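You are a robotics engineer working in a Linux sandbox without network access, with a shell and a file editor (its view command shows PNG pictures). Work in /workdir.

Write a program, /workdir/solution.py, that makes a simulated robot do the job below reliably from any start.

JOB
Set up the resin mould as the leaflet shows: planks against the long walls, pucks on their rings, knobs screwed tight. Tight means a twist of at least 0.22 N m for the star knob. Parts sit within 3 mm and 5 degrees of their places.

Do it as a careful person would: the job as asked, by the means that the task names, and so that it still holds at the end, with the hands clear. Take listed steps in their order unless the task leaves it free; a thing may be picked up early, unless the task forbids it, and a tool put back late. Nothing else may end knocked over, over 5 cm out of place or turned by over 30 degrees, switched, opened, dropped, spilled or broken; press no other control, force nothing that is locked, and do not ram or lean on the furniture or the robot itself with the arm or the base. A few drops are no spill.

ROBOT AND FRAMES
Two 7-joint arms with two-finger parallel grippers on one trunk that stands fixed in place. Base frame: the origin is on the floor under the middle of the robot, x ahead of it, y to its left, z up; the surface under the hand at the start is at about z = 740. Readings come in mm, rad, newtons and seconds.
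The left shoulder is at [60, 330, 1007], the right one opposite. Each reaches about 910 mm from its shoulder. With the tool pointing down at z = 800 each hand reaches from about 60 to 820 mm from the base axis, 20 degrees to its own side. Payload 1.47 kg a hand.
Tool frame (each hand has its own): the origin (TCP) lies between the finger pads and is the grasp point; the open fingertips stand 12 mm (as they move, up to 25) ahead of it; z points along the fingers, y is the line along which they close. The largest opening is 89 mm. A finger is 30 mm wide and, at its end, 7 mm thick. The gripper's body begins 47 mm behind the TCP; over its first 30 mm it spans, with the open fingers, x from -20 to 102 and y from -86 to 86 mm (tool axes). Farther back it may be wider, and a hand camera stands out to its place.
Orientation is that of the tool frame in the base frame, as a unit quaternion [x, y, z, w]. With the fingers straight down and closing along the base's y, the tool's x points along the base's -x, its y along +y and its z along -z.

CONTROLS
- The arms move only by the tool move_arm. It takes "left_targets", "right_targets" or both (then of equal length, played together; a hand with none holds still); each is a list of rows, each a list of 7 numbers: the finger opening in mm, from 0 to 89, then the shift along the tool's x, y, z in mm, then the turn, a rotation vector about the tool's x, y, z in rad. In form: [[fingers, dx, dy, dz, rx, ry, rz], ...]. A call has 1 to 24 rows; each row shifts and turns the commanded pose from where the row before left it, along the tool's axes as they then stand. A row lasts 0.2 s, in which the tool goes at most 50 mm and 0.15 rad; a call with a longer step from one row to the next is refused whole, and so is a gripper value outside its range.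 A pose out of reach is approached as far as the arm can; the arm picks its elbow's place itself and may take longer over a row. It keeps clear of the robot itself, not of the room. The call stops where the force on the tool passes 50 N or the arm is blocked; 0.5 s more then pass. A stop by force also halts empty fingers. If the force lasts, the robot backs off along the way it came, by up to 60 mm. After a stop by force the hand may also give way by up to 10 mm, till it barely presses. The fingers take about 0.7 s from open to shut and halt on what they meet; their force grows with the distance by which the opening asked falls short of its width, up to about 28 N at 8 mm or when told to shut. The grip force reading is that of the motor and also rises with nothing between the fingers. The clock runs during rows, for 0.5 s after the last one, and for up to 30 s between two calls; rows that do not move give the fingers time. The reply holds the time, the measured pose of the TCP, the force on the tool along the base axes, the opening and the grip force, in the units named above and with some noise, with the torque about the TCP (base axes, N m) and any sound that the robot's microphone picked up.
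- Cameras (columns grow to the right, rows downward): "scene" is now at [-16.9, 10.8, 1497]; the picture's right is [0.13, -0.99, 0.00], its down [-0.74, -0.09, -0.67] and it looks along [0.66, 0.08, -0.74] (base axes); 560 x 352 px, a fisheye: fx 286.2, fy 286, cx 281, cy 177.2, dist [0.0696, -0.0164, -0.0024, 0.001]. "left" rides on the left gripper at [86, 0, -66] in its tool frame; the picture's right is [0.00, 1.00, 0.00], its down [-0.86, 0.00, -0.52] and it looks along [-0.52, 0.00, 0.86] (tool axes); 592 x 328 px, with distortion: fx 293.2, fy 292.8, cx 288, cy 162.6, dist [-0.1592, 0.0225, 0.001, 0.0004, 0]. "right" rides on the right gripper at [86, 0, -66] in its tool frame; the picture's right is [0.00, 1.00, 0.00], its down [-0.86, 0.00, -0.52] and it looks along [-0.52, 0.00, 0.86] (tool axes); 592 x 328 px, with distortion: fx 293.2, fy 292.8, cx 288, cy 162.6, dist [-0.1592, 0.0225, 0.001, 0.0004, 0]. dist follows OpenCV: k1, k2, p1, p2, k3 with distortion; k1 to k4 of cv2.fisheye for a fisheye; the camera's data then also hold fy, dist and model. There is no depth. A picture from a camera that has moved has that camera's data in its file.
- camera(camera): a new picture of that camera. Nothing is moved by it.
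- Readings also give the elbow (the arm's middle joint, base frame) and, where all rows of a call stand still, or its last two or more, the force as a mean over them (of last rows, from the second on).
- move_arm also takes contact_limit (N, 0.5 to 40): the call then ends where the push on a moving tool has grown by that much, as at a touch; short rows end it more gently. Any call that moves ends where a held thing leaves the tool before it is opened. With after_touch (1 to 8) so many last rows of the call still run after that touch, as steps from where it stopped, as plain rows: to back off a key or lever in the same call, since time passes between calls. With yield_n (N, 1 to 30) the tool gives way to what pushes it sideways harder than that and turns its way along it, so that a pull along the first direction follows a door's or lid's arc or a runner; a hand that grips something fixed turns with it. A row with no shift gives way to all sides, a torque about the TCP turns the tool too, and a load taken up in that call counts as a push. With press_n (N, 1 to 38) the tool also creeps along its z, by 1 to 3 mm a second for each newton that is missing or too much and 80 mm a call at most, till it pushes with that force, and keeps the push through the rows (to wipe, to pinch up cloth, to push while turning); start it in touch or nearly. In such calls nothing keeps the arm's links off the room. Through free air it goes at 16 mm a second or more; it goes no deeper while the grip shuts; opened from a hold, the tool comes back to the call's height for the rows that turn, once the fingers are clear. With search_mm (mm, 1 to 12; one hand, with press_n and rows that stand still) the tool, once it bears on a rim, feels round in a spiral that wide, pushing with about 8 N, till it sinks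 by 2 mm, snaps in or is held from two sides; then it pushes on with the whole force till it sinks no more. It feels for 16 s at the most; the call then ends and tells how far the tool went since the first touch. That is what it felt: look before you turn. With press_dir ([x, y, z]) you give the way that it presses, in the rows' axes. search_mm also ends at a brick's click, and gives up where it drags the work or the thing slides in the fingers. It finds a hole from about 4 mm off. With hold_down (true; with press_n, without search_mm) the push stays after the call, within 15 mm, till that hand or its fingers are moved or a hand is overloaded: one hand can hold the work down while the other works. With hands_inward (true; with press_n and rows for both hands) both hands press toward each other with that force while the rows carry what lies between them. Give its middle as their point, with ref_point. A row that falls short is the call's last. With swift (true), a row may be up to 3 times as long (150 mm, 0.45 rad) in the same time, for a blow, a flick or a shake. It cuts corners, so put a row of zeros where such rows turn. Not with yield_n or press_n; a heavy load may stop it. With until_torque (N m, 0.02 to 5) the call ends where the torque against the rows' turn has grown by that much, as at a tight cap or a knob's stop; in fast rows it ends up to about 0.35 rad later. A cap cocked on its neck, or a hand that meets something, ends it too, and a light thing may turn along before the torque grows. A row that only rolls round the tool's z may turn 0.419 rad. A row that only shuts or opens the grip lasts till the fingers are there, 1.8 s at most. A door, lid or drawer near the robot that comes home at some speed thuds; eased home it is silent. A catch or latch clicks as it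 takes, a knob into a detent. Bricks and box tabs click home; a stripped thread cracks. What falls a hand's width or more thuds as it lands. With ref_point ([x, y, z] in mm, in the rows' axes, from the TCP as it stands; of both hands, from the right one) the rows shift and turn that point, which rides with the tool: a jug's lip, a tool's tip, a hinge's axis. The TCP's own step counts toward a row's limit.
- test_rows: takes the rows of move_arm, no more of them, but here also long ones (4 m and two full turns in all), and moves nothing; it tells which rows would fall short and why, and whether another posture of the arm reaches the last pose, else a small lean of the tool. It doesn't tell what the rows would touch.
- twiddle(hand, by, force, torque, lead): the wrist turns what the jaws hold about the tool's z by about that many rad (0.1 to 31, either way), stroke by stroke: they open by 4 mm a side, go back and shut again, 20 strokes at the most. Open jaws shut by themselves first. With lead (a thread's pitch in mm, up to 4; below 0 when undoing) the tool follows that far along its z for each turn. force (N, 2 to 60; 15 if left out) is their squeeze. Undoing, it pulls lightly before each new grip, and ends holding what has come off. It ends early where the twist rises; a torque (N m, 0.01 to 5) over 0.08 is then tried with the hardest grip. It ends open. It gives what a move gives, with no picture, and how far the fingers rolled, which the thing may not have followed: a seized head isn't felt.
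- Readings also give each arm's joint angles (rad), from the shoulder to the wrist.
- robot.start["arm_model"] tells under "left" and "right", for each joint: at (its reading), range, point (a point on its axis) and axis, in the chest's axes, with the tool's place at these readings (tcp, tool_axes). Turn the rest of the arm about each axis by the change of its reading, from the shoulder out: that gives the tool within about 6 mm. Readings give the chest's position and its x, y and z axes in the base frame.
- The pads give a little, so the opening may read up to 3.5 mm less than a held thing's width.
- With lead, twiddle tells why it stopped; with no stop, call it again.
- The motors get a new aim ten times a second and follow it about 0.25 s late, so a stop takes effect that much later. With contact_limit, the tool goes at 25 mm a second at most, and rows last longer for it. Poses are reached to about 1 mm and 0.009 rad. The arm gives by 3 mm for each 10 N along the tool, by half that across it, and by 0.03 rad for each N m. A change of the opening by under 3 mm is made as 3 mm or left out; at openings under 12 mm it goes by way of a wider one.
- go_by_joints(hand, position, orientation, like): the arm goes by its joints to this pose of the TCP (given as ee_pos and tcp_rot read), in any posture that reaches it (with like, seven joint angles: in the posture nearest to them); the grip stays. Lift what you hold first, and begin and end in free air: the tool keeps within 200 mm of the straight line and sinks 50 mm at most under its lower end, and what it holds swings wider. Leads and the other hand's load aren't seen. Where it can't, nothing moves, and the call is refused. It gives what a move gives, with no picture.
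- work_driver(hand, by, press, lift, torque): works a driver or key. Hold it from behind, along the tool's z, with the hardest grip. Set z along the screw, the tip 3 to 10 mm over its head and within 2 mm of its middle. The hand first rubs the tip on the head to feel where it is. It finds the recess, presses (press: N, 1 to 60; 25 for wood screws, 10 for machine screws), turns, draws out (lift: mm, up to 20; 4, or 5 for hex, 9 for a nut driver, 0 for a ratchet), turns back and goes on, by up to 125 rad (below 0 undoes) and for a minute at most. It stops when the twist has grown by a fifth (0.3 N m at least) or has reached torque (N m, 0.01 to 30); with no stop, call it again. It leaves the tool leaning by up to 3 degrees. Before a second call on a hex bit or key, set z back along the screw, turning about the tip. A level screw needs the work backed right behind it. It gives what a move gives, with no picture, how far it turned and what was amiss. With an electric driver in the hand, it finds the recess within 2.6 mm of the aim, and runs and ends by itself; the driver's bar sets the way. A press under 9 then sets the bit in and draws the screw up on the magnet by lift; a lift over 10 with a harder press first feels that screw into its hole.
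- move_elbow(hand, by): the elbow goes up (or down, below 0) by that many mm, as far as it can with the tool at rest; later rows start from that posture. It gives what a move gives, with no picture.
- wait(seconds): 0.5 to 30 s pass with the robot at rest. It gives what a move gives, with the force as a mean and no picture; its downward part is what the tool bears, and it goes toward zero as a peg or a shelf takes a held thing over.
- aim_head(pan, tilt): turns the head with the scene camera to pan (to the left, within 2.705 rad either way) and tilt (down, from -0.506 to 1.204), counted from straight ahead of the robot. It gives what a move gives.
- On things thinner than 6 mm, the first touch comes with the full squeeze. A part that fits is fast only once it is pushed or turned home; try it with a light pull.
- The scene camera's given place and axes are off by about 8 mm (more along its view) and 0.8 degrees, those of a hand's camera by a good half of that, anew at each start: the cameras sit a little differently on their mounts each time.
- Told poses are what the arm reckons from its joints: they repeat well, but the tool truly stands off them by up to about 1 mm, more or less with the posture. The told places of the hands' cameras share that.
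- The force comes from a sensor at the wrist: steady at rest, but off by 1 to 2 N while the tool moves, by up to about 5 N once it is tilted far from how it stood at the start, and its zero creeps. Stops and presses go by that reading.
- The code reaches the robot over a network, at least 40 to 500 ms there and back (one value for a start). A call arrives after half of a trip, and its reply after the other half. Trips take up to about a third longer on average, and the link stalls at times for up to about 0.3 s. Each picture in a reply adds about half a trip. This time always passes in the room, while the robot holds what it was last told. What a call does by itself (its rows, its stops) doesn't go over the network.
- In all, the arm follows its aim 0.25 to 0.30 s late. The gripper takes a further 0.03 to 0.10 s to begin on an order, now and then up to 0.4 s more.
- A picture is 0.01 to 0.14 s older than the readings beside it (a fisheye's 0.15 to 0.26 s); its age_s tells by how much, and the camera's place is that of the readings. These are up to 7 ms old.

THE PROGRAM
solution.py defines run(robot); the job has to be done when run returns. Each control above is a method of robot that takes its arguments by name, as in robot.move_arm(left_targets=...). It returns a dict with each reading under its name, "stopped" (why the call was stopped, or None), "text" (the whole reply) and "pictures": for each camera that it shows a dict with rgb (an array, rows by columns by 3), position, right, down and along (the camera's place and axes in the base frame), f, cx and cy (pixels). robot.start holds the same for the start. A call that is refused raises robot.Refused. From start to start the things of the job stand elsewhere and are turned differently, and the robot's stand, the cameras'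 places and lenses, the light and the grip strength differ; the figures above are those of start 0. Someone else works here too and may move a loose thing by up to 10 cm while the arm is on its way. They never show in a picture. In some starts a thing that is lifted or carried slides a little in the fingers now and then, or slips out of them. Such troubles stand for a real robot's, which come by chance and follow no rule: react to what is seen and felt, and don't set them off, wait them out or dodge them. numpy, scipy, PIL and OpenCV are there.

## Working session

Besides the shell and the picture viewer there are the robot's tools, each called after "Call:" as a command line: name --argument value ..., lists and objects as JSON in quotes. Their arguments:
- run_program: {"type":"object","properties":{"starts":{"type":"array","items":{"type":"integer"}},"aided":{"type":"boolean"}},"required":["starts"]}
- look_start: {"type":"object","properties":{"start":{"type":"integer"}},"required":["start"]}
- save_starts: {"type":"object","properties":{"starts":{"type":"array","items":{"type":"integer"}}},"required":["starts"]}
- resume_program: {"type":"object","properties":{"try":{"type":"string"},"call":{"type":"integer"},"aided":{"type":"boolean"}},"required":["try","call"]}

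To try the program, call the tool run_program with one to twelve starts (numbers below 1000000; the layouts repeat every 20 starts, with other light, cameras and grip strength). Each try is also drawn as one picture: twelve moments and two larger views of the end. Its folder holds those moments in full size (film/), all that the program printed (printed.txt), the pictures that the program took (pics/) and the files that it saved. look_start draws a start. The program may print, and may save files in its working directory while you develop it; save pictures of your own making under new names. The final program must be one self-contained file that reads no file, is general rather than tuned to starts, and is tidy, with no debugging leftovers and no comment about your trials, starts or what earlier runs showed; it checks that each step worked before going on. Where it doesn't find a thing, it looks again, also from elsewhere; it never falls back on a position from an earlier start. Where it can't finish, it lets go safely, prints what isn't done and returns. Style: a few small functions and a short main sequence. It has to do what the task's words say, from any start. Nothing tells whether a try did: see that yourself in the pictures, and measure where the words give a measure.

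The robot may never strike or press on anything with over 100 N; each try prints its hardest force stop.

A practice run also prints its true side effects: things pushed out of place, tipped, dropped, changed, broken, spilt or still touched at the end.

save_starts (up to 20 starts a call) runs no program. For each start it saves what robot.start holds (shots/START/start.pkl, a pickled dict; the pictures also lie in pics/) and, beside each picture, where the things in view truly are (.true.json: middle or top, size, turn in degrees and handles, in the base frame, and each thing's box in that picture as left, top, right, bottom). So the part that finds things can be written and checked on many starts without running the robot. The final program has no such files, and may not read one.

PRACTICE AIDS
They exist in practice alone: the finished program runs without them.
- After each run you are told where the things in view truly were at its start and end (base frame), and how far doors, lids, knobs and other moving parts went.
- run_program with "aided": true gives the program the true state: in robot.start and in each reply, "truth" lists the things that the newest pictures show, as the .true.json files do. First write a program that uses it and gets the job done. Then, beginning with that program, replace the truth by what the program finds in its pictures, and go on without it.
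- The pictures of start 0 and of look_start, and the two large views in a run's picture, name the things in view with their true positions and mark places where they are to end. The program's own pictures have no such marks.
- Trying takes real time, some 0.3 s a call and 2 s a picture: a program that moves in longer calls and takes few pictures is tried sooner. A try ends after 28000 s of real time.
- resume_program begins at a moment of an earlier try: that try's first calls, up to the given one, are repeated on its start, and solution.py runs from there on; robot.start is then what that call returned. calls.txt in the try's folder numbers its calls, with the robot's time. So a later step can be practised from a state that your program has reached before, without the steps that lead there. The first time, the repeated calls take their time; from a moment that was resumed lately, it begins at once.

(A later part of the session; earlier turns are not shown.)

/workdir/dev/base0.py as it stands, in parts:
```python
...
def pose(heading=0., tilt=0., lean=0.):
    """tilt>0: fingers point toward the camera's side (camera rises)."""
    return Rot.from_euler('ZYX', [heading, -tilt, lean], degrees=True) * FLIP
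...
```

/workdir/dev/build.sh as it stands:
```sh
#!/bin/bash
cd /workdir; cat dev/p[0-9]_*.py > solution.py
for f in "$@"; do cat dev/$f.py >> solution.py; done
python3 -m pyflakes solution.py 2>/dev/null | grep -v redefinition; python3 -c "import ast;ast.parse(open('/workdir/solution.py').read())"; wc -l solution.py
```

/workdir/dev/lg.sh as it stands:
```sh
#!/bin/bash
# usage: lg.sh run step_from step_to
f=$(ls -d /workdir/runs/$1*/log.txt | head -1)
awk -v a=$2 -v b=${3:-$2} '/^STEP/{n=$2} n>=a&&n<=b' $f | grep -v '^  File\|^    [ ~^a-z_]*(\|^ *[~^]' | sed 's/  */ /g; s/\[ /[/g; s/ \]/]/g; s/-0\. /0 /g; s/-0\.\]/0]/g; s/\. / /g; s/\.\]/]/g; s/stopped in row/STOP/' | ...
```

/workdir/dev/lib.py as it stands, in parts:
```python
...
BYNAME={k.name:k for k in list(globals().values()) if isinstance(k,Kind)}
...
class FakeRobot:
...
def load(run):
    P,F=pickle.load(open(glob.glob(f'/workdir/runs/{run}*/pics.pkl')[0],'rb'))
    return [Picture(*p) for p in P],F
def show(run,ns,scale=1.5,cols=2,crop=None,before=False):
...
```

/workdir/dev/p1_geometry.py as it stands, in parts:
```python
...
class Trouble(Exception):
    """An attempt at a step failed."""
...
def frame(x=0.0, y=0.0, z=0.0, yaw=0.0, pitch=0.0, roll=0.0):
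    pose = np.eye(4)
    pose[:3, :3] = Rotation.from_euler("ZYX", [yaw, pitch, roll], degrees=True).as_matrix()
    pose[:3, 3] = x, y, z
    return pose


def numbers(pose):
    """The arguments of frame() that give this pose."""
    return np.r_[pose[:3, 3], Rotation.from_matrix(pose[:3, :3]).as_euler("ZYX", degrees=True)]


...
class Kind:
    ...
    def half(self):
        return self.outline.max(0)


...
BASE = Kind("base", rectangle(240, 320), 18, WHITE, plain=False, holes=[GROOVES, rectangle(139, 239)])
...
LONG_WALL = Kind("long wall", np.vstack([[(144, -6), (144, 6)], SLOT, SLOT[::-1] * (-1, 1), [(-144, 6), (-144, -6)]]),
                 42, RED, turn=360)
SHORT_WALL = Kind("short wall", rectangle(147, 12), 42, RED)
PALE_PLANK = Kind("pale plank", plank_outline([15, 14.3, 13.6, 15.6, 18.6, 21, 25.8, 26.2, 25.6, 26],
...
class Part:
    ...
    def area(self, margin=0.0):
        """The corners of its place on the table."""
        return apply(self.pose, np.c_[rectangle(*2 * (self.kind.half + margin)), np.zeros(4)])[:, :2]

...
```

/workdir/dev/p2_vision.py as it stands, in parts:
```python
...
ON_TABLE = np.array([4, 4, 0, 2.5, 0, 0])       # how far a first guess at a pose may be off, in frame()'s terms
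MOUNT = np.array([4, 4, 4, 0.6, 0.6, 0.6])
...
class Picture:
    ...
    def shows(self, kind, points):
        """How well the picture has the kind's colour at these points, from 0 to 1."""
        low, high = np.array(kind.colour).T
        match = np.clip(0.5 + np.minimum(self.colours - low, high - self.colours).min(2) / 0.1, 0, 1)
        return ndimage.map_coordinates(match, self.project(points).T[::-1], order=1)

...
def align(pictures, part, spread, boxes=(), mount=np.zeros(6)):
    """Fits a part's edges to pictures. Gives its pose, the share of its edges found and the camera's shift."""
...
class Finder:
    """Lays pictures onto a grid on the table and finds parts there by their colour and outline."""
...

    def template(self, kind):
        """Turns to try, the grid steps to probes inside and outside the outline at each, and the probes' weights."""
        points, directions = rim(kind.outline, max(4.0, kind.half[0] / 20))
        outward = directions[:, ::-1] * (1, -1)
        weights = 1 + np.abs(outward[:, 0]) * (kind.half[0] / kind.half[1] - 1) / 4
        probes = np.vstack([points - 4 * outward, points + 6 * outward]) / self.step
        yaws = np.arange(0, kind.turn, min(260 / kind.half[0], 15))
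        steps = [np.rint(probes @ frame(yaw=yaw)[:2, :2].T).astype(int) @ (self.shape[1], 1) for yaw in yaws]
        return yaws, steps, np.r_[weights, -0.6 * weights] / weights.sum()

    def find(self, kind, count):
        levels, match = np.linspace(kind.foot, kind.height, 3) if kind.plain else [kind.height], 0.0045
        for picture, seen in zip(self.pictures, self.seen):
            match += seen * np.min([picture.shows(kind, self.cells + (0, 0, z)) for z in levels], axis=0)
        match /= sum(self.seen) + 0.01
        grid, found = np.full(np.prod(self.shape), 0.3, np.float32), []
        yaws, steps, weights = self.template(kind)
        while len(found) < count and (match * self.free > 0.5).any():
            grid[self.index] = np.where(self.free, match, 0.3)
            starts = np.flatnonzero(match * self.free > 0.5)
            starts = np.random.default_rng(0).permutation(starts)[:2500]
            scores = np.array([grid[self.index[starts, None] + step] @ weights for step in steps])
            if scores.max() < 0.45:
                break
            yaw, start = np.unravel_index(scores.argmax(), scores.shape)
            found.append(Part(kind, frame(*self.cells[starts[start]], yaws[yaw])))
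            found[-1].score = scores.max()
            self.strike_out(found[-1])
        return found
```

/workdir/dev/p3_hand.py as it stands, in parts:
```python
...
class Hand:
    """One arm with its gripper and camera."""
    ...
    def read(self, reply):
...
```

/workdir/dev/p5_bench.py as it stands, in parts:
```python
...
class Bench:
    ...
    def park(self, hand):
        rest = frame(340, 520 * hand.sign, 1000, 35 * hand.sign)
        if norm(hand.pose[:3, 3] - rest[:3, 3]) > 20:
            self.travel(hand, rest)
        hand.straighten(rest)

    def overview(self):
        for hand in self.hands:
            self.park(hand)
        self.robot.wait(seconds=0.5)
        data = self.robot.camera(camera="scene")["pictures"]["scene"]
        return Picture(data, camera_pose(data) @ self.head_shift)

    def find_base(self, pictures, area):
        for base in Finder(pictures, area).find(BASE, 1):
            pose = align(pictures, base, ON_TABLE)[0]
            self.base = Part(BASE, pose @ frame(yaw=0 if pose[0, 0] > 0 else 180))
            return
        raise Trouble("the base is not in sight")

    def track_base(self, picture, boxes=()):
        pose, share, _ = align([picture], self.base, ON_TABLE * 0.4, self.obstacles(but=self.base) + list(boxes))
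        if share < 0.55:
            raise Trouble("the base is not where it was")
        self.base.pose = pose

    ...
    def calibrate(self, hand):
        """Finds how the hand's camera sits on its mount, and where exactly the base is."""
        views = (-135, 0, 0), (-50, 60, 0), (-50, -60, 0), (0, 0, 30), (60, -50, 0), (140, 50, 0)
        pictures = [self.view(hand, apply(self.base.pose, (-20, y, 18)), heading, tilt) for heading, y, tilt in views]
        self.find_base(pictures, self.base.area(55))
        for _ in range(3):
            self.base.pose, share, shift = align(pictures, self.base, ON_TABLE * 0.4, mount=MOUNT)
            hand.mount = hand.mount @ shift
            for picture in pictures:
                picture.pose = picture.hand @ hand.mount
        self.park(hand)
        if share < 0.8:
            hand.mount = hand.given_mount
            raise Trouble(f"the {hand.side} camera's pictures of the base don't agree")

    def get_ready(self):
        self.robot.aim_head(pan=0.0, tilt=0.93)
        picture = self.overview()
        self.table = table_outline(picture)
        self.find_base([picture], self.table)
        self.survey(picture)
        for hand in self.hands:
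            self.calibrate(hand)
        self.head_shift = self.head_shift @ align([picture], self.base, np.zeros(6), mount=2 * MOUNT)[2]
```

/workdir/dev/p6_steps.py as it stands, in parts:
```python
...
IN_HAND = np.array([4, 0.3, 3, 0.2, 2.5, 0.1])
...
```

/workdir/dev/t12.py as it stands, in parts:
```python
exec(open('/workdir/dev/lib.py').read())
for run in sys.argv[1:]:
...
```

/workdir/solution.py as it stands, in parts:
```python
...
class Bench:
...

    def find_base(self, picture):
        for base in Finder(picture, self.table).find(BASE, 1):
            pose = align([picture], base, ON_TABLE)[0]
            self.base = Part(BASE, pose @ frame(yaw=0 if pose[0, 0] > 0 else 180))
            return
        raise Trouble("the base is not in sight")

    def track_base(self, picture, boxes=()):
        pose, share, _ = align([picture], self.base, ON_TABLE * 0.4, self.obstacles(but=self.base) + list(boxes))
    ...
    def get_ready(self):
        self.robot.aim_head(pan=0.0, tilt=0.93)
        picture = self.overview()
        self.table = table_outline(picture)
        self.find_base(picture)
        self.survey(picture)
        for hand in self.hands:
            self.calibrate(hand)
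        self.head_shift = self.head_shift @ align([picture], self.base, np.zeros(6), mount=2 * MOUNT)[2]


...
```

View /workdir/tmp/a.png

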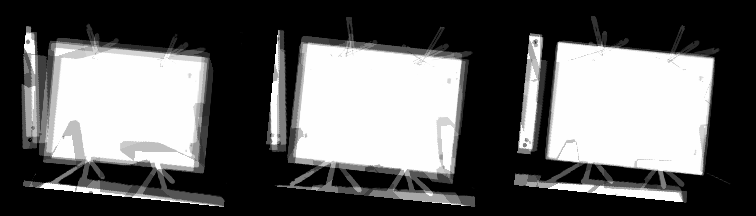

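```bash
cd /workdir; python3 - <<'E'
def sub(f,a,b,n=1):
    s=open(f).read(); assert a in s,(f,a); open(f,'w').write(s.replace(a,b,n))
sub('dev/p2_vision.py','''        probes = np.vstack([points - 4 * outward, points + 6 * outward]) / self.step
''','''        depth = np.resize([4, max(4, kind.half.min() / 8)], len(points))[:, None] * outward
        probes = np.vstack([points - depth, points + 1.5 * depth]) / self.step
''')
E
cat > dev/t13.py <<'E'
exec(open('/workdir/dev/lib.py').read())
def cal(pictures, pose, mode):
    base=Finder(pictures, Part(BASE,pose).area(55)).find(BASE,1)[0]; sc=base.score
    base.pose=base.pose@frame(yaw=0 if base.pose[0,0]>0 else 180)
    mount=inv(pictures[0].hand)@pictures[0].pose; m0=mount.copy(); sh=[]; first=numbers(base.pose)
    O=replace(BASE,holes=[])
    for kind,sp in {0:[(BASE,1),(BASE,.4),(BASE,.4)],1:[(O,1),(O,.6),(BASE,.4),(BASE,.4)]}[mode]:
        base.pose, share, shift = align(pictures, Part(kind,base.pose), ON_TABLE*(sp,sp,0,.4,0,0), mount=MOUNT)
        mount=mount@shift; sh.append(round(float(share),2))
        for p in pictures: p.pose=p.hand@mount
    return round(sc,2),(first-numbers(base.pose))[[0,1,3]], numbers(base.pose)[[0,1,3]], sh, numbers(inv(m0)@mount)
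np.set_printoptions(precision=1)
R=FakeRobot(); gm=Hand(R,'left').given_mount; rng=np.random.default_rng(1)
for run,(x,y) in (('014_start8',(591,-43)),('014_start10',(541,-43)),('013_start0',(491,7)),('013_start4',(591,-43))):
  P,F=load(run)
  for mode in (0,1):
    out=[]
    for i in range(6):
        pics=P[1:7]
        for p in pics: p.pose=p.hand@gm@frame(*(i>1)*rng.normal(size=6)*MOUNT*.7)
        m=inv(pics[0].hand)@pics[0].pose
        for p in pics: p.pose=p.hand@m
        a=i*np.pi/4; r=(25,38)[i%2]
        t=time.time(); o=cal(pics,frame(x+r*np.cos(a),y+r*np.sin(a),740,-6+rng.normal()*1.3),mode); out.append(o[3][-1])
        if i==0: o0=o
    print(run,mode,out,*o0,'%.1fs'%(time.time()-t))
E
python3 dev/t13.py | sed 's/  */ /g'
```

```text
014_start8 0 [0.42, 0.46, 0.98, 0.98, 0.98, 0.98] 0.57 [8.5 0. 1.7] [620.7 -62.9 82.8] [0.42, 0.42, 0.42] [15.8 2.3 -2.4 1.3 0.2 -0. ] 1.2s
014_start8 1 [0.44, 0.46, 0.98, 0.98, 0.98, 0.98] 0.58 [-4.7 -6.3 0.8] [638.2 -13.2 83.7] [0.52, 0.56, 0.44, 0.44] [ 4.3 7. 6.3 0.2 -1.6 -0.1] 1.2s
014_start10 0 [0.99, 0.99, 0.55, 0.99, 0.99, 0.99] 0.75 [ 7.7 5.6 -0.7] [540.7 -43.5 -5.9] [0.98, 0.99, 0.99] [ 3.4 6.5 5.2 -0.2 0.3 0.2] 1.2s
014_start10 1 [0.99, 0.99, 0.99, 0.99, 0.99, 0.99] 0.75 [ 7.7 3. -0.7] [540.7 -43.5 -5.9] [0.96, 0.98, 0.99, 0.99] [ 3.4 6.5 5.2 -0.2 0.3 0.2] 1.2s
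013_start0 0 [0.99, 0.99, 0.99, 0.99, 0.99, 0.99] 0.69 [-5.3 -5.6 -0.8] [491. 7.1 -5.9] [0.99, 0.99, 0.99] [ 3.5 0.5 -5.3 -0.2 -0.7 -0.2] 1.2s
013_start0 1 [0.99, 0.99, 0.99, 0.99, 0.99, 0.99] 0.75 [-2.6 4.5 1.4] [491. 7.1 -5.9] [0.97, 0.98, 0.99, 0.99] [ 3.5 0.5 -5.3 -0.2 -0.7 -0.2] 1.2s
013_start4 0 [0.98, 0.98, 0.98, 0.98, 0.98, 0.98] 0.82 [ 1.4 -4.6 1.4] [591.1 -42.8 -5.9] [0.97, 0.98, 0.98] [ 3. 3.3 4.6 -0.2 0.2 -0.1] 1.1s
013_start4 1 [0.98, 0.98, 0.98, 0.98, 0.98, 0.98] 0.87 [ 1.2 0.8 -0.8] [591.1 -42.8 -5.9] [0.93, 0.95, 0.98, 0.98] [ 3. 3.3 4.6 -0.2 0.2 -0.1] 1.2s
```

```bash
cd /workdir; sed -i 's/  P,F=load(run)$/  P,F=load(run); gm=inv(P[1].hand)@P[1].pose; print(numbers(gm))/' dev/t13.py; python3 dev/t13.py | sed 's/  */ /g'
```

```text
[ 88.4 0.2 64.8 -89.9 -0. 148.8]
014_start8 0 [0.51, 0.45, 0.98, 0.98, 0.98, 0.46] 0.57 [-3.9 -4.3 0.7] [639.2 -14.5 83.8] [0.47, 0.49, 0.51] [ 1.1 5.5 10. 0.4 -1. -0.8] 1.2s
014_start8 1 [0.46, 0.47, 0.98, 0.98, 0.54, 0.98] 0.56 [ 5.4 12.1 0.5] [624.1 -89.7 84. ] [0.67, 0.64, 0.45, 0.46] [ -1.5 6.7 -12.6 0.5 -0.5 -0.7] 1.2s
[ 87.2 0.1 65.2 -90. 0. 148.9]
014_start10 0 [0.99, 0.99, 0.99, 0.99, 0.99, 0.99] 0.72 [ 3.7 -6.4 -0.7] [540.7 -43.5 -5.9] [0.98, 0.99, 0.99] [ 3. 6.7 5.2 -0.1 0.4 0. ] 1.2s
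014_start10 1 [0.99, 0.99, 0.99, 0.99, 0.99, 0.99] 0.74 [ 7.7 3. -0.7] [540.7 -43.5 -5.9] [0.96, 0.98, 0.99, 0.99] [ 3. 6.8 5.2 -0.1 0.4 0. ] 1.2s
[ 87. 0.5 65.3 -90. -0.1 148.7]
013_start0 0 [0.99, 0.99, 0.99, 0.99, 0.99, 0.99] 0.69 [-5.3 -5.6 -0.8] [491. 7.1 -5.9] [0.99, 0.99, 0.99] [ 3.5 0.5 -5.3 -0.2 -0.7 -0.2] 1.2s
013_start0 1 [0.99, 0.99, 0.99, 0.99, 0.99, 0.99] 0.75 [-2.6 4.5 1.4] [491. 7.1 -5.9] [0.97, 0.98, 0.99, 0.99] [ 3.5 0.5 -5.3 -0.2 -0.7 -0.2] 1.2s
[ 87.3 -0.8 65.5 -90. -0. 148.8]
013_start4 0 [0.98, 0.98, 0.98, 0.98, 0.98, 0.98] 0.86 [ 3.4 -0.6 1.4] [591.1 -42.8 -5.9] [0.97, 0.98, 0.98] [ 1.7 3.5 4.9 -0.2 0.2 -0.1] 1.1s
013_start4 1 [0.98, 0.98, 0.98, 0.98, 0.98, 0.98] 0.87 [ 1.2 0.8 -0.8] [591.1 -42.8 -5.9] [0.93, 0.95, 0.98, 0.98] [ 1.7 3.5 4.9 -0.2 0.2 -0.1] 1.1s
```

```bash
cd /workdir; python3 - <<'E'
exec(open('dev/lib.py').read())
P,F=load('014_start8'); pics=P[1:7]; gm=inv(P[1].hand)@P[1].pose; base=Part(BASE,frame(591,-43,740,-6))
mount=gm
for _ in range(4):
    _, share, shift = align(pics, base, np.zeros(6), mount=MOUNT*1.5); mount=mount@shift
    for p in pics: p.pose=p.hand@mount
print(share, numbers(inv(gm)@mount))
for p in pics: p.pose=p.hand@gm
f=Finder(pics,base.area(55)); match=.0045
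for picture, seen in zip(f.pictures, f.seen): match += seen * picture.shows(BASE, f.cells + (0, 0, 18))
match/=sum(f.seen)+.01
grid=np.full(np.prod(f.shape),.3); grid[f.index]=match
yaws,steps,w=f.template(BASE); i=norm(f.cells[:,:2]-(591,-43),axis=1).argmin(); k=np.abs(yaws-174).argmin()
v=grid[f.index[i]+steps[k]]; n=len(v)//2; print(v@w, v[:n:2].mean(), v[1:n:2].mean(), v[n::2].mean(), v[n+1::2].mean(), w[:n].min(), w[:n].max())
print([(numbers(p.pose),p.score) for p in f.find(BASE,1)])
E
```

```text
0.9531366752724068 [-2.9   8.29 -7.36  0.42 -0.34 -0.41]
0.42752881127095954 0.34058417752072506 0.7145415494015358 0.2167500680436745 0.10364408222883965 0.005197505197505199 0.005544005544005544
[(array([580.49, -35.11, 740.  , 175.5 ,   0.  ,   0.  ]), np.float64(0.5003909996847467))]
```

```bash
cd /workdir; python3 - <<'E'
def sub(f,a,b,n=1):
    s=open(f).read(); assert a in s,(f,a); open(f,'w').write(s.replace(a,b,n))
sub('dev/p2_vision.py','''    def template(self, kind):
        """Turns to try, the grid steps to probes inside and outside the outline at each, and the probes' weights."""''','''    def template(self, kind, yaws):
        """The grid steps to probes inside and outside the outline at each turn, and the probes' weights."""''')
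sub('dev/p2_vision.py','''        yaws = np.arange(0, kind.turn, min(260 / kind.half[0], 15))
''','')
sub('dev/p2_vision.py','return yaws, steps, np.r_','return steps, np.r_')
sub('dev/p2_vision.py','def find(self, kind, count):','def find(self, kind, count, yaws=()):')
sub('dev/p2_vision.py','''        yaws, steps, weights = self.template(kind)
''','''        yaws = yaws or np.arange(0, kind.turn, min(260 / kind.half[0], 15))
        steps, weights = self.template(kind, yaws)
''')
s=open('dev/p5_bench.py').read()
a=s.index('    def find_base'); b=s.index('    def track_base')
s=s[:a]+'''    def find_base(self, picture):
        for base in Finder([picture], self.table).find(BASE, 1):
            pose = align([picture], base, ON_TABLE)[0]
            self.base = Part(BASE, pose @ frame(yaw=0 if pose[0, 0] > 0 else 180))
            return
        raise Trouble("the base is not in sight")

'''+s[b:]
s=s.replace('self.find_base([picture], self.table)','self.find_base(picture)')
a=s.index('        self.find_base(pictures, self.base.area(55))'); b=s.index('    def get_ready')
s=s[:a]+'''        self.park(hand)
        for guess in np.vstack([np.zeros(6), np.random.default_rng(0).normal(size=(11, 6)) * MOUNT]):
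            share, pose, mount = fit_mount(pictures, self.base, hand.given_mount @ frame(*guess))
            if share > 0.85:
                self.base.pose, hand.mount = pose, mount
                return
        raise Trouble(f"the {hand.side} camera's pictures of the base don't agree")

'''+s[b:]
open('dev/p5_bench.py','w').write(s)
open('dev/p2_vision.py','a').write('''

def fit_mount(pictures, base, mount):
    """Fits the base and a hand camera's mount to its pictures. Gives the share of edges found and both poses."""
    def remount(mount):
        for picture in pictures:
            picture.pose = picture.hand @ mount
        return mount

    remount(mount)
    found = Finder(pictures, base.area(55)).find(BASE, 1, [numbers(base.pose)[3]])
    pose, outline = (found + [base])[0].pose, replace(BASE, holes=[])
    for kind, spread in (outline, 1), (outline, 0.6), (BASE, 0.4), (BASE, 0.4):
        pose, share, shift = align(pictures, Part(kind, pose), ON_TABLE * (spread, spread, 0, 0.4, 0, 0), mount=MOUNT)
        mount = remount(mount @ shift)
    return share, pose, mount
''')
E
cat > dev/t13.py <<'E'
exec(open('/workdir/dev/lib.py').read())
np.set_printoptions(precision=1); rng=np.random.default_rng(1)
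for run,(x,y) in (('014_start8',(591,-43)),('014_start10',(541,-43)),('013_start0',(491,7))):
    P,F=load(run); gm=inv(P[1].hand)@P[1].pose; out=[]
    for i in range(10):
        a=i*np.pi/4; r=(25,38)[i%2]; t=time.time()
        o=fit_mount(P[1:7],Part(BASE,frame(x+r*np.cos(a),y+r*np.sin(a),740,-6+rng.normal())),gm@frame(*(i>1)*rng.normal(size=6)*MOUNT)); out.append(round(float(o[0]),2))
    print(run,out,'%.1fs'%(time.time()-t))
E
python3 dev/t13.py; dev/build.sh dbg
```

```text
014_start8 [0.98, 0.98, 0.98, 0.98, 0.98, 0.41, 0.7, 0.98, 0.59, 0.37] 1.0s
014_start10 [0.99, 0.99, 0.99, 0.99, 0.99, 0.46, 0.99, 0.99, 0.99, 0.99] 1.0s
013_start0 [0.99, 0.99, 0.99, 0.99, 0.99, 0.99, 0.99, 0.99, 0.99, 0.99] 1.0s
1090 solution.py
```

Call:
run_program --starts '[8,10]' --aided true

```text
start 8: the program ran to its end; ended at 462 s after 237 calls; force stops 0; side effects: none; picture: runs/015_start8/film.png
truly, at the start (base frame, mm): long mould wall middle [592.0, 162.0, 761.0], turned -6.0 degrees; short mould wall middle [644.0, -381.0, 761.0], turned 3.0 degrees; clamp bar middle [542.0, -249.0, 747.0], turned 1.0 degrees; long mould wall middle [597.0, 212.0, 761.0], turned -6.0 degrees; short mould wall middle [569.0, -491.0, 761.0], turned 89.0 degrees; clamp bar middle [609.0, -321.0, 747.0], turned -8.0 degrees; pale oak plank middle [640.0, 286.0, 750.0], turned -2.0 degrees; dark oak plank middle [612.0, 414.0, 750.0], turned 160.0 degrees; bow tie middle [452.0, -427.0, 748.0], turned 89.0 degrees; pressure puck middle [417.0, 163.0, 748.0], turned -80.0 degrees; pressure puck middle [396.0, 82.0, 748.0], turned -79.0 degrees; pressure puck middle [409.0, 20.0, 748.0], turned -111.0 degrees; pressure puck middle [415.0, -77.0, 748.0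], turned -101.0 degrees; star knob middle [350.0, -88.0, 750.0], turned 82.0 degrees; star knob middle [416.0, -131.0, 750.0], turned -112.0 degrees; star knob middle [377.0, -217.0, 750.0], turned -35.0 degrees
truly, at the end (base frame, mm): long mould wall middle [666.0, -51.0, 773.0], turned 84.0 degrees; short mould wall middle [640.0, -381.0, 761.0], turned 2.0 degrees; clamp bar middle [542.0, -249.0, 747.0], turned 1.0 degrees; long mould wall middle [515.0, -35.0, 773.0], turned -96.0 degrees; short mould wall middle [569.0, -491.0, 761.0], turned 89.0 degrees; clamp bar middle [609.0, -321.0, 747.0], turned -8.0 degrees; pale oak plank middle [640.0, 286.0, 750.0], turned -2.0 degrees; dark oak plank middle [612.0, 414.0, 750.0], turned 160.0 degrees; bow tie middle [452.0, -427.0, 748.0], turned 89.0 degrees; pressure puck middle [417.0, 163.0, 748.0], turned -80.0 degrees; pressure puck middle [396.0, 82.0, 748.0], turned -79.0 degrees; pressure puck middle [409.0, 20.0, 748.0], turned -111.0 degrees; pressure puck middle [415.0, -77.0, 748.0], turned -101.0 degrees; star knob middle [350.0, -88.0, 750.0], turned 82.0 degrees; star knob middle [416.0, -131.0, 750.0], turned -112.0 degrees; star knob middle [377.0, -217.0, 750.0], turned -35.0 degrees
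3 the part doesn't go home
3 the part doesn't go home
3 the part doesn't go home
3 the part doesn't go home
EXC Trouble("the part doesn't go home")
calls 237 time 462.4

start 10: the program ran to its end; ended at 470 s after 247 calls; force stops 0; side effects: none; picture: runs/015_start10/film.png
truly, at the start (base frame, mm): long mould wall middle [542.0, 162.0, 761.0], turned -6.0 degrees; short mould wall middle [584.0, -417.0, 761.0], turned -15.0 degrees; clamp bar middle [499.0, -253.0, 747.0], turned 1.0 degrees; long mould wall middle [508.0, 220.0, 761.0], turned 0.0 degrees; short mould wall middle [382.0, -470.0, 761.0], turned 95.0 degrees; clamp bar middle [486.0, -321.0, 747.0], turned -4.0 degrees; pale oak plank middle [586.0, 282.0, 750.0], turned 5.0 degrees; dark oak plank middle [637.0, 376.0, 750.0], turned -2.0 degrees; bow tie middle [551.0, -501.0, 748.0], turned 109.0 degrees; pressure puck middle [360.0, 170.0, 748.0], turned -88.0 degrees; pressure puck middle [356.0, 81.0, 748.0], turned 54.0 degrees; pressure puck middle [335.0, 10.0, 748.0], turned 98.0 degrees; pressure puck middle [341.0, -44.0, 748.0], turned 11.0 degrees; star knob middle [311.0, -110.0, 750.0], turned 132.0 degrees; star knob middle [362.0, -183.0, 750.0], turned -78.0 degrees; star knob middle [311.0, -259.0, 750.0], turned 98.0 degrees
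truly, at the end (base frame, mm): long mould wall middle [462.0, -36.0, 774.0], turned -96.0 degrees; short mould wall middle [560.0, -413.0, 761.0], turned -15.0 degrees; clamp bar middle [499.0, -253.0, 747.0], turned 1.0 degrees; long mould wall middle [616.0, -53.0, 776.0], turned 84.0 degrees; short mould wall middle [382.0, -470.0, 761.0], turned 95.0 degrees; clamp bar middle [486.0, -321.0, 747.0], turned -4.0 degrees; pale oak plank middle [586.0, 282.0, 750.0], turned 5.0 degrees; dark oak plank middle [637.0, 376.0, 750.0], turned -2.0 degrees; bow tie middle [551.0, -501.0, 748.0], turned 109.0 degrees; pressure puck middle [360.0, 170.0, 748.0], turned -88.0 degrees; pressure puck middle [356.0, 81.0, 748.0], turned 54.0 degrees; pressure puck middle [335.0, 10.0, 748.0], turned 98.0 degrees; pressure puck middle [341.0, -44.0, 748.0], turned 11.0 degrees; star knob middle [311.0, -110.0, 750.0], turned 132.0 degrees; star knob middle [362.0, -183.0, 750.0], turned -78.0 degrees; star knob middle [311.0, -259.0, 750.0], turned 98.0 degrees
3 the part doesn't go home
3 the part doesn't go home
3 the part doesn't go home
3 the part doesn't go home
EXC Trouble("the part doesn't go home")
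calls 247 time 469.6
```

```bash
cd /workdir; dev/lg.sh 015_start8 3 | sed -n 1,26p; echo; dev/lg.sh 015_start10 1 2 | grep -v "way\|align .* \(pale\|puck\)" | cut -c1-130
```

```text
STEP 3 short wall [0 126] call 103 base [590.6 -42.9 -6]
 104 l 18 [-307.6 533.9 260 41 0 0] err [0.4 0.7 -0.1 0 0 -0.1] F [0 0.1 0] T [-1 2 2] w 18.4 
 way right cost 1.5 grasp [5.9 0 39.1 0 -10 0] goal [0 126 12 0 0 0] slack 34 62 True
 107 r 9 [93.2 -331.8 136.1 9.5 -10 0] err [-1.1 0.1 -0.8 0 -0.1 0.1] F [-0.2 0 0.2] T [1 -3 -1] w 24.3 
 align 23 short wall [2.6 -0.9 0 0.3 0 0] 1.0 
 align 23 short wall [0.9 1.3 0 -1.1 0 0] 0.91 
 align 23 clamp bar [-4.9 -1.9 0 -0.4 0 0] 1.0 
 way right cost 1.5 grasp [5.9 0 39.1 0 -10 0] goal [0 126 12 0 0 0] slack 34 62 True
 110 r 1 [94 -330.6 136.1 8.4 -10 0] err [0.6 0 0.2 -0.1 0.1 0] F [-0.3 0 0.1] T [1 -5 0] w 24.3 
 111 r 2 [94 -330.6 89.1 8.4 -10 0] err [-0.2 -0.8 0.4 -0.1 0 -0.1] F [-0.3 0.2 0.5] T [-1 -5 -1] w 24.3 
 112 r 11 [94 -330.6 39.1 8.4 -10 0] err [-0.6 0.4 -0.6 0.4 0.2 -0.1] F [-0.2 -0.1 0.3] T [3 -5 0] w 24.3 
 113 r 1 [93.4 -330.2 38.5 8.7 -9.8 -0.1] err [0 0 0 0 0 0] F [-0.2 0 0.1] T [1 -6 -1] w 12.0 
 114 r 5 [93.5 -330.6 135.5 8.4 -9.8 0] err [0.3 0 0.6 -0.1 -0.2 -0.1] F [-0.2 0.2 -1] T [-3 -5 -1] w 12.0 
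 115 r 12 [5.4 126 135.5 0 -9.8 0] err [-0.4 -0.5 1.6 0 0 0.1] F [-0.1 0.1 -0.6] T [-1 -3 -1] w 12.0 
 align 24 short wall [7.2 -0.2 -0.7 -0.1 1.7 0] 0.85 
 align 24 base [0.3 -0.7 0 -0.1 0 0] 0.99 
 118 r 2 [-1.9 126.2 103.4 0.1 -7.5 0] err [0.1 1.2 -1.2 -0.1 -0.1 0.3] F [-0.2 0.1 -0.6] T [1 -4 -1] w 12.0 
 119 r 5 [-1.9 126.2 91.4 0.1 -7.5 0] err [0.2 -0.1 2 -0.1 0.1 -0.1] F [-0.2 0.5 1.6] T [2 14 -2] w 12.0 
 120 r 3 [1.1 126.2 91.4 0.1 -7.5 0] err [-0.9 0.1 0.6 0.3 0.6 0] F [-0.7 0.6 3.2] T [0 23 -3] w 12.0 
 121 r 8 [-1.8 126.2 86.1 0.1 -11.5 0] err [0.2 -0.5 -0.2 0 0 0.2] F [0.1 0.4 3] T [2 24 -3] w 12.0 
 122 r 1 [-3 126.2 86.1 0.1 -11.5 0] err [1 -0.3 -0.4 0 -0.4 -0.4] F [0.8 -0.2 2.6] T [2 25 0] w 12.0 
 123 r 7 [-3 126.2 59.1 0.1 -11.5 0] err [1.3 -0.2 8.5 -0.2 -0.2 0.2] F [0.4 0.2 0.8] T [-3 -3 -1] w 12.0 STOP 7 (right h 
 124 r 9 [-1.7 126.1 67.6 -0.1 -11.7 0.2] err [-0.8 0.6 0 -0.1 0 -0.1] F [0.2 -1.9 4.6] T [-14 9 -8] w 12.0 
 125 r 17 [-2.5 126.7 67.6 -0.2 -11.7 0.1] err [0 0 -0.1 0 -0.1 0] F [0.1 -2 4.5] T [-13 7 -5] w 12.0 
 126 r 17 [-2.5 126.7 67.5 -0.2 -11.8 0.1] err [0.3 -0.2 -0.1 0 -0.1 0.1] F [0.5 -0.6 3.9] T [-11 -1 -7] w 12.0 
 127 r 17 [-2.2 126.5 67.4 -0.2 -11.9 0.2] err [0.2 0 -0.1 0.1 0 0] F [0.2 -0.8 3.8] T [-11 -9 -6] w 12.0 

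STEP 1 long wall [76 0] call 50 base [540.8 -43.6 -5.9]
 53 l 10 [-14.1 263.5 135.9 5.9 0 0] err [-0.2 0.5 2.3 0.1 0.1 -0.1] F [-0.1 -0.2 0.1] T [3 -3 1] w 23.6 
 align 14 long wall [0 0.9 0 0.7 0 0] 0.96 
 align 14 long wall [0 -0.9 0 0.6 0 0] 0.96 
 align 14 long wall [-1.5 0.5 0 -0.1 0 0] 0.93 
 align 14 long wall [1.4 -0.5 0 -0.1 0 0] 0.82 
 56 l 1 [-15.6 263.8 135.9 5.8 0 0] err [0.5 -0.3 -0.4 0.2 0.1 -0.1] F [-0.8 -0.1 0.2] T [1 -12 1] w 23.6 
 57 l 2 [-15.6 263.8 88.9 5.8 0 0] err [0.1 -0.4 -0.3 0 -0.2 -0.1] F [-0.3 -0.6 0.6] T [9 -6 0] w 23.6 
 58 l 10 [-15.6 263.8 38.9 5.8 0 0] err [0.2 -0.1 -0.7 0 -0.2 -0.1] F [-0.5 0.1 0.1] T [-2 -9 1] w 23.6 
 59 l 1 [-15.4 263.7 38.2 5.8 -0.2 -0.1] err [-0.1 0 -0.1 0 0 0] F [-0.7 0 0.1] T [1 -4 2] w 12.2 
 60 l 5 [-15.5 263.8 135.1 5.8 -0.2 0] err [0.5 -0.3 0.7 0 0.1 0.3] F [0 -0.4 -0.7] T [6 -7 1] w 12.2 
 61 l 12 [76 45.1 135.1 90 -0.2 0] err [-0.9 -0.5 -0.7 -0.2 0.2 0.1] F [0 0.3 -0.9] T [5 -2 2] w 12.2 
 align 15 long wall [2.6 -0.2 0.2 -0.1 0.4 0] 0.75 
 align 15 long wall [2.8 -0.2 0 -0.1 0 0] 0.75 
 align 15 base [-0.4 -0.2 0 -0.1 0 0] 0.99 
 64 l 4 [75.8 41.2 64.6 90.1 1.8 0] err [0.3 0 1.1 0.3 0.3 0] F [0.4 -1.1 0.2] T [21 3 1] w 12.2 
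 65 l 5 [75.8 41.2 54.6 90.1 1.8 0] err [0.2 0.4 -0.1 -0.2 0.1 0] F [0.5 -0.3 -1.4] T [8 -11 3] w 12.2 
 66 l 2 [75.8 44 54.6 90.1 1.8 0] err [0.3 0.3 -0.2 -0.2 -0.1 0] F [0 -0.3 -1] T [10 -12 2] w 12.2 
 67 l 4 [75.8 42.6 51.1 90.1 -0.2 0] err [0.1 1.4 2.5 -0.1 0.7 -0.2] F [0.5 -0.6 -0.8] T [7 -8 2] w 12.2 STOP 3 (left ha 
 68 l 17 [75.8 42.6 52.4 90 0.5 -0.2] err [0.1 -0.9 0.2 0 0.2 0] F [0.8 -0.6 -0.4] T [-5 -1 0] w 12.2 
 69 l 2 [75.8 42.6 51.1 90.1 -0.2 0] err [0.6 1.1 1.1 0.2 0.3 -0.1] F [0.8 -0.6 1.2] T [-21 -5 -11] w 12.2 
 70 l 1 [75.8 42.3 51.1 90.1 -0.2 0] err [0.1 0.5 1.2 0.2 -0.4 -0.3] F [2.5 0.4 2.5] T [-20 -13 -7] w 12.2 
 71 l 1 [75.8 42.8 52.3 90.3 -0.7 -0.3] err [0 -0.1 0 0 0 0] F [2.6 0.5 2.6] T [-21 -10 -10] w 12.2 
 72 l 9 [75.8 42.7 52.3 90.3 -0.7 -0.3] err [0.2 -0.3 -0.1 -0.2 -0.1 0.2] F [0.9 0.6 3.8] T [-12 -8 -7] w 12.2 
 73 l 17 [76.1 42.4 52.2 90.2 -0.7 0] err [-0.6 -1.3 0 0.2 -0.2 0] F [0.6 -0.6 3.7] T [-1 -12 -8] w 12.2 
 74 l 17 [75.5 41.1 52.2 90.3 -0.9 0] err [-0.1 -0.2 0 -0.1 0 0] F [0.8 -1.1 4.3] T [-5 -7 -6] w 12.2 
 75 l 17 [75.4 40.9 52.2 90.2 -0.9 0] err [0.2 -0.5 -0.4 0 -0.2 0.2] F [0 -1.9 4.3] T [3 -9 2] w 12.2 
 76 l 1 [75.6 40.4 51.8 90.2 -1 0.1] err [-0.2 0.2 -0.1 0 0.1 0.1] F [-0.1 -0.1 0] T [2 -2 2] w 18.2 
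 77 l 5 [75.8 42.3 135.1 90.1 -0.2 0] err [-0.3 1.3 -1.3 -0.2 0 -0.1] F [-0.1 -0.2 0.4] T [3 -1 1] w 18.2 
 align 16 base [-0.9 0.1 0 0.1 0 0] 0.99 
 align 16 long wall [-0.6 0 0.9 0 0 0] 0.8 
check long wall [-0.6 0 0.9 0 0 0] 0.8
STEP 2 long wall [-76 0] call 79 base [539.6 -43.5 -5.9]
 80 l 16 [-256.4 540 260 40.9 0 0] err [1.6 -0.7 -1.4 -0.1 0.3 -0.1] F [-0.3 0 -0.1] T [0 -3 0] w 18.2 
 84 l 12 [29.2 205.8 135.9 -0.2 0 0] err [0.5 0.3 -2.3 0 0.2 0.3] F [-0.5 -0.1 -0.2] T [1 -7 0] w 24.3 
 align 18 long wall [-2.8 -0.8 0 0.1 0 0] 0.94 
 align 18 long wall [2.8 0.8 0 0.1 0 0] 0.84 
 87 l 1 [26.4 205 135.9 -0.1 0 0] err [-0.1 0.1 0.5 0.1 0 -0.2] F [-0.5 -0.1 -0.4] T [1 -9 1] w 24.3 
 88 l 2 [26.4 205 88.9 -0.1 0 0] err [0.6 0.1 -0.3 0.1 0.1 -0.2] F [-0.8 -0.2 0] T [2 -12 0] w 24.3 
 89 l 10 [26.4 205 38.9 -0.1 0 0] err [-0.6 -0.7 -0.3 0 0.1 0.3] F [-0.4 0 0.2] T [0 -7 -1] w 24.3 
 90 l 1 [25.8 204.3 38.6 -0.2 0.1 0.3] err [0 0.2 0.1 0 0 0] F [-0.1 -0.2 0.3] T [0 -22 0] w 12.2 
 91 l 5 [25.7 205 135.7 -0.1 0.1 0] err [-0.2 0.1 -0.1 -0.1 -0.4 -0.2] F [-0.1 -0.4 -1.5] T [5 -8 0] w 12.2 
 92 l 12 [-76 -44.4 135.7 -90 0.1 0] err [-0.4 1.3 0.5 0.2 -0.2 -0.2] F [0 -0.2 -0.9] T [-1 -2 1] w 12.2 
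 align 19 long wall [0.3 -0.2 -0.8 0 -0.2 0] 0.95 
 align 19 long wall [0.2 -0.2 0 0 0 0] 0.95 
 align 19 base [0.2 0.1 0 0.1 0 0] 0.98 
 95 l 4 [-75.8 -43.1 65.2 -90 2.1 0] err [0.9 -0.1 0.2 -0.1 0.2 0.1] F [-1.1 0 -1.6] T [-6 -16 -1] w 12.2 
 96 l 5 [-75.8 -43.1 55.2 -90 2.1 0] err [-0.4 0.6 -0.4 -0.1 0.2 0.1] F [-0.7 -0.1 -1.6] T [-4 -13 1] w 12.2 
 97 l 3 [-75.8 -45.9 55.2 -90 2.1 0] err [0.1 0.2 1.1 0.1 0 0.1] F [-1.7 2.3 -0.5] T [2 -8 -13] w 12.2 
 98 l 4 [-75.8 -44.5 51.7 -90 0.1 0] err [-0.1 -0.1 1 -0.1 0.4 -0.3] F [-0.4 0.4 -1.7] T [2 -11 -3] w 12.2 STOP 4 (left ha 
 99 l 1 [-75.8 -44.2 51.7 -90 0.1 0] err [0.1 -0.3 0.5 0.1 0.2 0.2] F [-0.8 2.7 -1.4] T [8 -11 -16] w 12.2 
 100 l 1 [-75.7 -44.5 52.2 -89.8 0.3 0.1] err [0 -0.1 0.1 0.1 0 0] F [-0.8 2.6 -1.6] T [4 -7 -15] w 12.2 
 101 l 9 [-75.7 -44.6 52.3 -89.8 0.3 0.1] err [0.2 -0.2 -1.4 -0.1 -0.2 0.1] F [-1.3 3.2 4.7] T [9 -7 -3] w 12.2 
 102 l 1 [-75.5 -44.8 50.9 -89.8 0.1 0.2] err [0.1 -0.1 0.1 0 0 -0.2] F [-0.5 -0.3 0.1] T [5 -8 0] w 18.2 
 103 l 5 [-75.8 -44.2 135.7 -90 0.1 0] err [-0.9 0 -3.5 0.1 0 0.1] F [-0.8 -0.1 0.1] T [1 -12 0] w 18.2 
 align 20 base [0.3 -0.1 0 0 0 0] 0.98 
 align 20 long wall [0.3 0 0.4 0 -0.1 0] 0.88 
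check long wall [0.3 0 0.4 0 -0.1 0] 0.88
```

```bash
cd /workdir; python3 - <<'E'
exec(open('dev/lib.py').read())
show('015_start8',[23,24],scale=1.3); a=cv2.imread('tmp/a.png')
show('015_start10',[14,15,16,20],scale=1.3); b=cv2.imread('tmp/a.png')
cv2.imwrite('tmp/a.png',np.vstack([a,b]))
E
```

```text
(no output)
```

View /workdir/tmp/a.png

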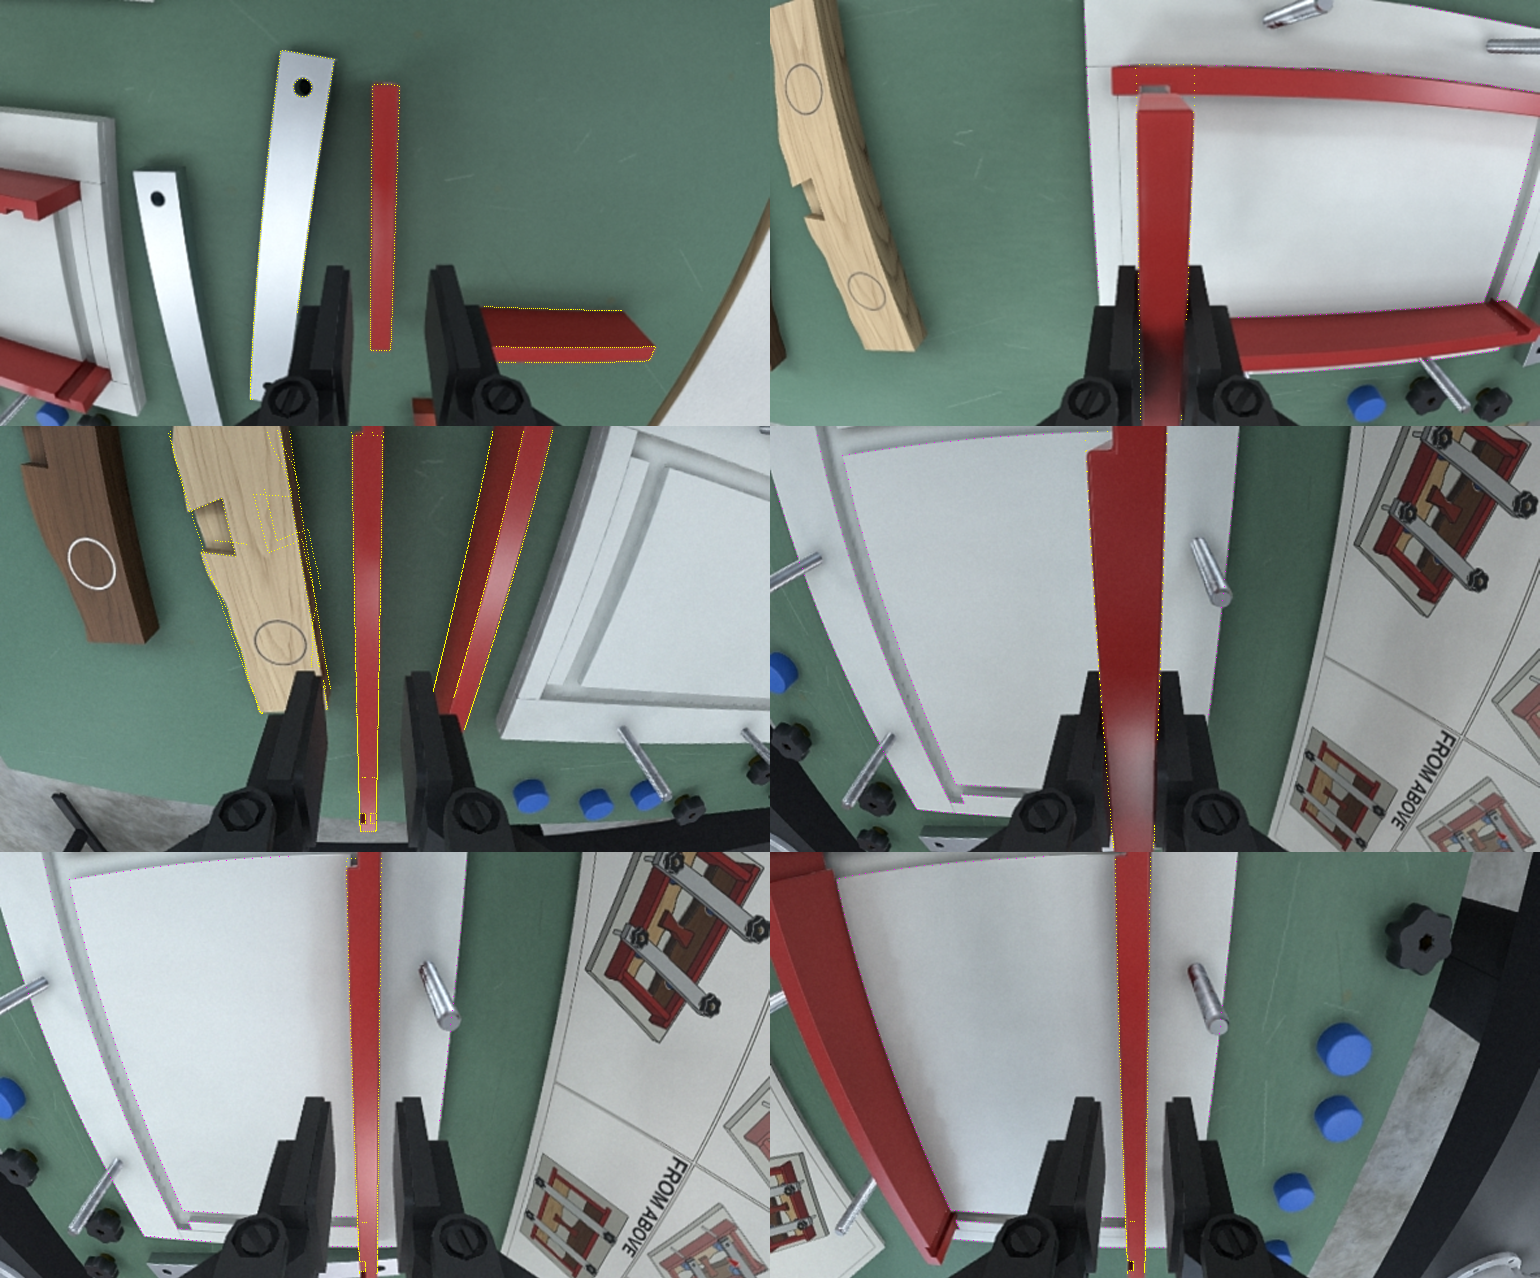

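```bash
cd /workdir; sed -i 's/^                 42, RED, turn=360)/                 41.3, RED, turn=360)/; s/rectangle(147, 12), 42, RED/rectangle(147, 12), 41.3, RED/' dev/p1_geometry.py; cat > dev/t12.py <<'E'
exec(open('/workdir/dev/lib.py').read())
for run in sys.argv[1:]:
    P,F=load(run); seen=set()
    for f in F:
        if np.allclose(f[4],IN_HAND) and f[0] not in seen and P[f[0]].opening>5:
            seen.add(f[0]); k=BYNAME[f[1]]; out=[]
            for z,sp in ((0,[.8,.4,.3,.3,.2,.3]),(-4,[1.5,.5,3.5,.4,2,.5])):
                held=Part(k,frame(z=z)@f[2])
                p,s,_=align([P[f[0]]],held,np.array(sp)); out.append('%s %.2f'%(numbers(inv(f[2])@p)[[0,2,4]].round(1),s))
            print(run[:3]+run[-1],f[0],f[1][:7],' | '.join(out))
E
python3 dev/t12.py 010_start0 010_start4 011_start0 011_start4 013_start0 013_start4 015_start8 015_start10 | sed 's/  */ /g'
```

```text
Traceback (most recent call last):
  File "/workdir/dev/t12.py", line 5, in <module>
    if np.allclose(f[4],IN_HAND) and f[0] not in seen and P[f[0]].opening>5:
                                                          ^^^^^^^^^^^^^^^
AttributeError: 'Picture' object has no attribute 'opening'
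```

```bash
cd /workdir; sed -i 's/ and P\[f\[0\]\].opening>5//' dev/t12.py; python3 dev/t12.py 010_start0 010_start4 011_start0 011_start4 013_start0 013_start4 015_start8 015_start10 | sed 's/  */ /g; s/\[ /[/g' | paste - - 
```

```text
0100 15 long wa [0. 0. -0.] 0.81 | [0.6 -1.3 -0.8] 0.86	0100 19 long wa [-0. -0. -0.] 0.54 | [-0.8 -2.9 -3.4] 0.87
0100 23 short w [-0.4 -0.1 0.1] 0.95 | [-0.4 -1.5 -1.3] 0.96	0100 27 short w [0. -0.1 0.1] 0.87 | [-0.1 -0.5 0.2] 0.87
0100 31 dark pl [0.1 0.2 -0. ] 0.78 | [-2. 1.9 0.6] 0.64	0100 35 pale pl [-1.2 0.2 0.1] 0.74 | [-1.2 0.5 0.7] 0.77
0100 39 bow tie [-0.5 0. 0. ] 0.61 | [-1. -0.5 0.6] 0.67	0104 16 long wa [-0.1 -0. 0. ] 0.82 | [0.4 -1.5 -0.6] 0.85
0104 20 long wa [-0.1 -0. -0. ] 0.94 | [0.3 -1.1 -0.6] 0.94	0110 15 long wa [0.1 0.1 -0.1] 0.82 | [0.6 -0.6 -0.6] 0.82
0110 19 long wa [-0.4 0. -0. ] 0.95 | [-0. -0.9 -0.5] 0.91	0110 23 short w [0. -0. -0.] 0.45 | [1. -6.6 -0.2] 0.65
0114 16 long wa [-0.4 0. -0. ] 0.63 | [-1.2 -4.6 -0.8] 0.72	0114 20 long wa [0. -0. 0.] 0.96 | [0.3 -1. -0.5] 0.97
0114 24 short w [-0.4 0. -0.1] 0.87 | [-0.4 -0.5 -0.4] 0.96	0114 28 short w [0.9 -0.1 0. ] 0.52 | [0.6 -7.2 -3.7] 0.92
0114 32 dark pl [1.2 -0.3 0.1] 0.45 | [-1.3 -2.6 1.2] 0.79	0130 15 long wa [0.2 0. -0. ] 0.82 | [0.6 -0.7 -0.6] 0.84
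0130 19 long wa [0. -0. 0.] 0.39 | [-0.1 -4.3 -0.1] 0.43	0134 16 long wa [-0.3 -0. 0. ] 0.60 | [-0.5 -1.8 -0.4] 0.74
0134 20 long wa [-0. -0. 0.] 0.93 | [0.4 -1.3 -0.5] 0.94	0134 24 short w [-0.4 0. -0.1] 0.86 | [-0.4 -0.2 -0.2] 0.92
0134 28 short w [0. -0. 0.] 0.45 | [1.2 -6.1 2.5] 0.48	0158 16 long wa [0.5 0. 0. ] 0.86 | [1. -1.4 -0.5] 0.89
0158 20 long wa [0. -0. -0.] 0.89 | [1. -0.7 -0.3] 0.88	0158 24 short w [-0.5 -0.1 0. ] 0.93 | [-0.2 -2.1 -0.6] 0.94
0158 27 short w [-0.4 0. -0. ] 0.91 | [-0. -0.6 -0.5] 0.89	0158 30 short w [0.6 -0. 0. ] 0.89 | [0.6 -0.2 0.1] 0.88
0158 33 short w [0.4 -0. 0. ] 0.88 | [0.4 -0.4 -0.1] 0.88	0150 15 long wa [0.2 0.1 -0. ] 0.75 | [0.5 -0.6 -0.5] 0.76
0150 19 long wa [0.2 0.1 -0. ] 0.94 | [0.6 -0.8 -0.6] 0.95	0150 23 short w [0.7 -0. 0.2] 0.97 | [0.7 -1.1 -1.2] 0.93
0150 26 short w [0.3 0. 0. ] 0.97 | [0.3 0.2 0.1] 0.99	0150 29 short w [0.2 0. 0. ] 0.98 | [0.2 0.2 0.1] 0.99
0150 32 short w [-0.2 -0. 0.1] 0.97 | [-0.2 0. 0.2] 0.98	
```

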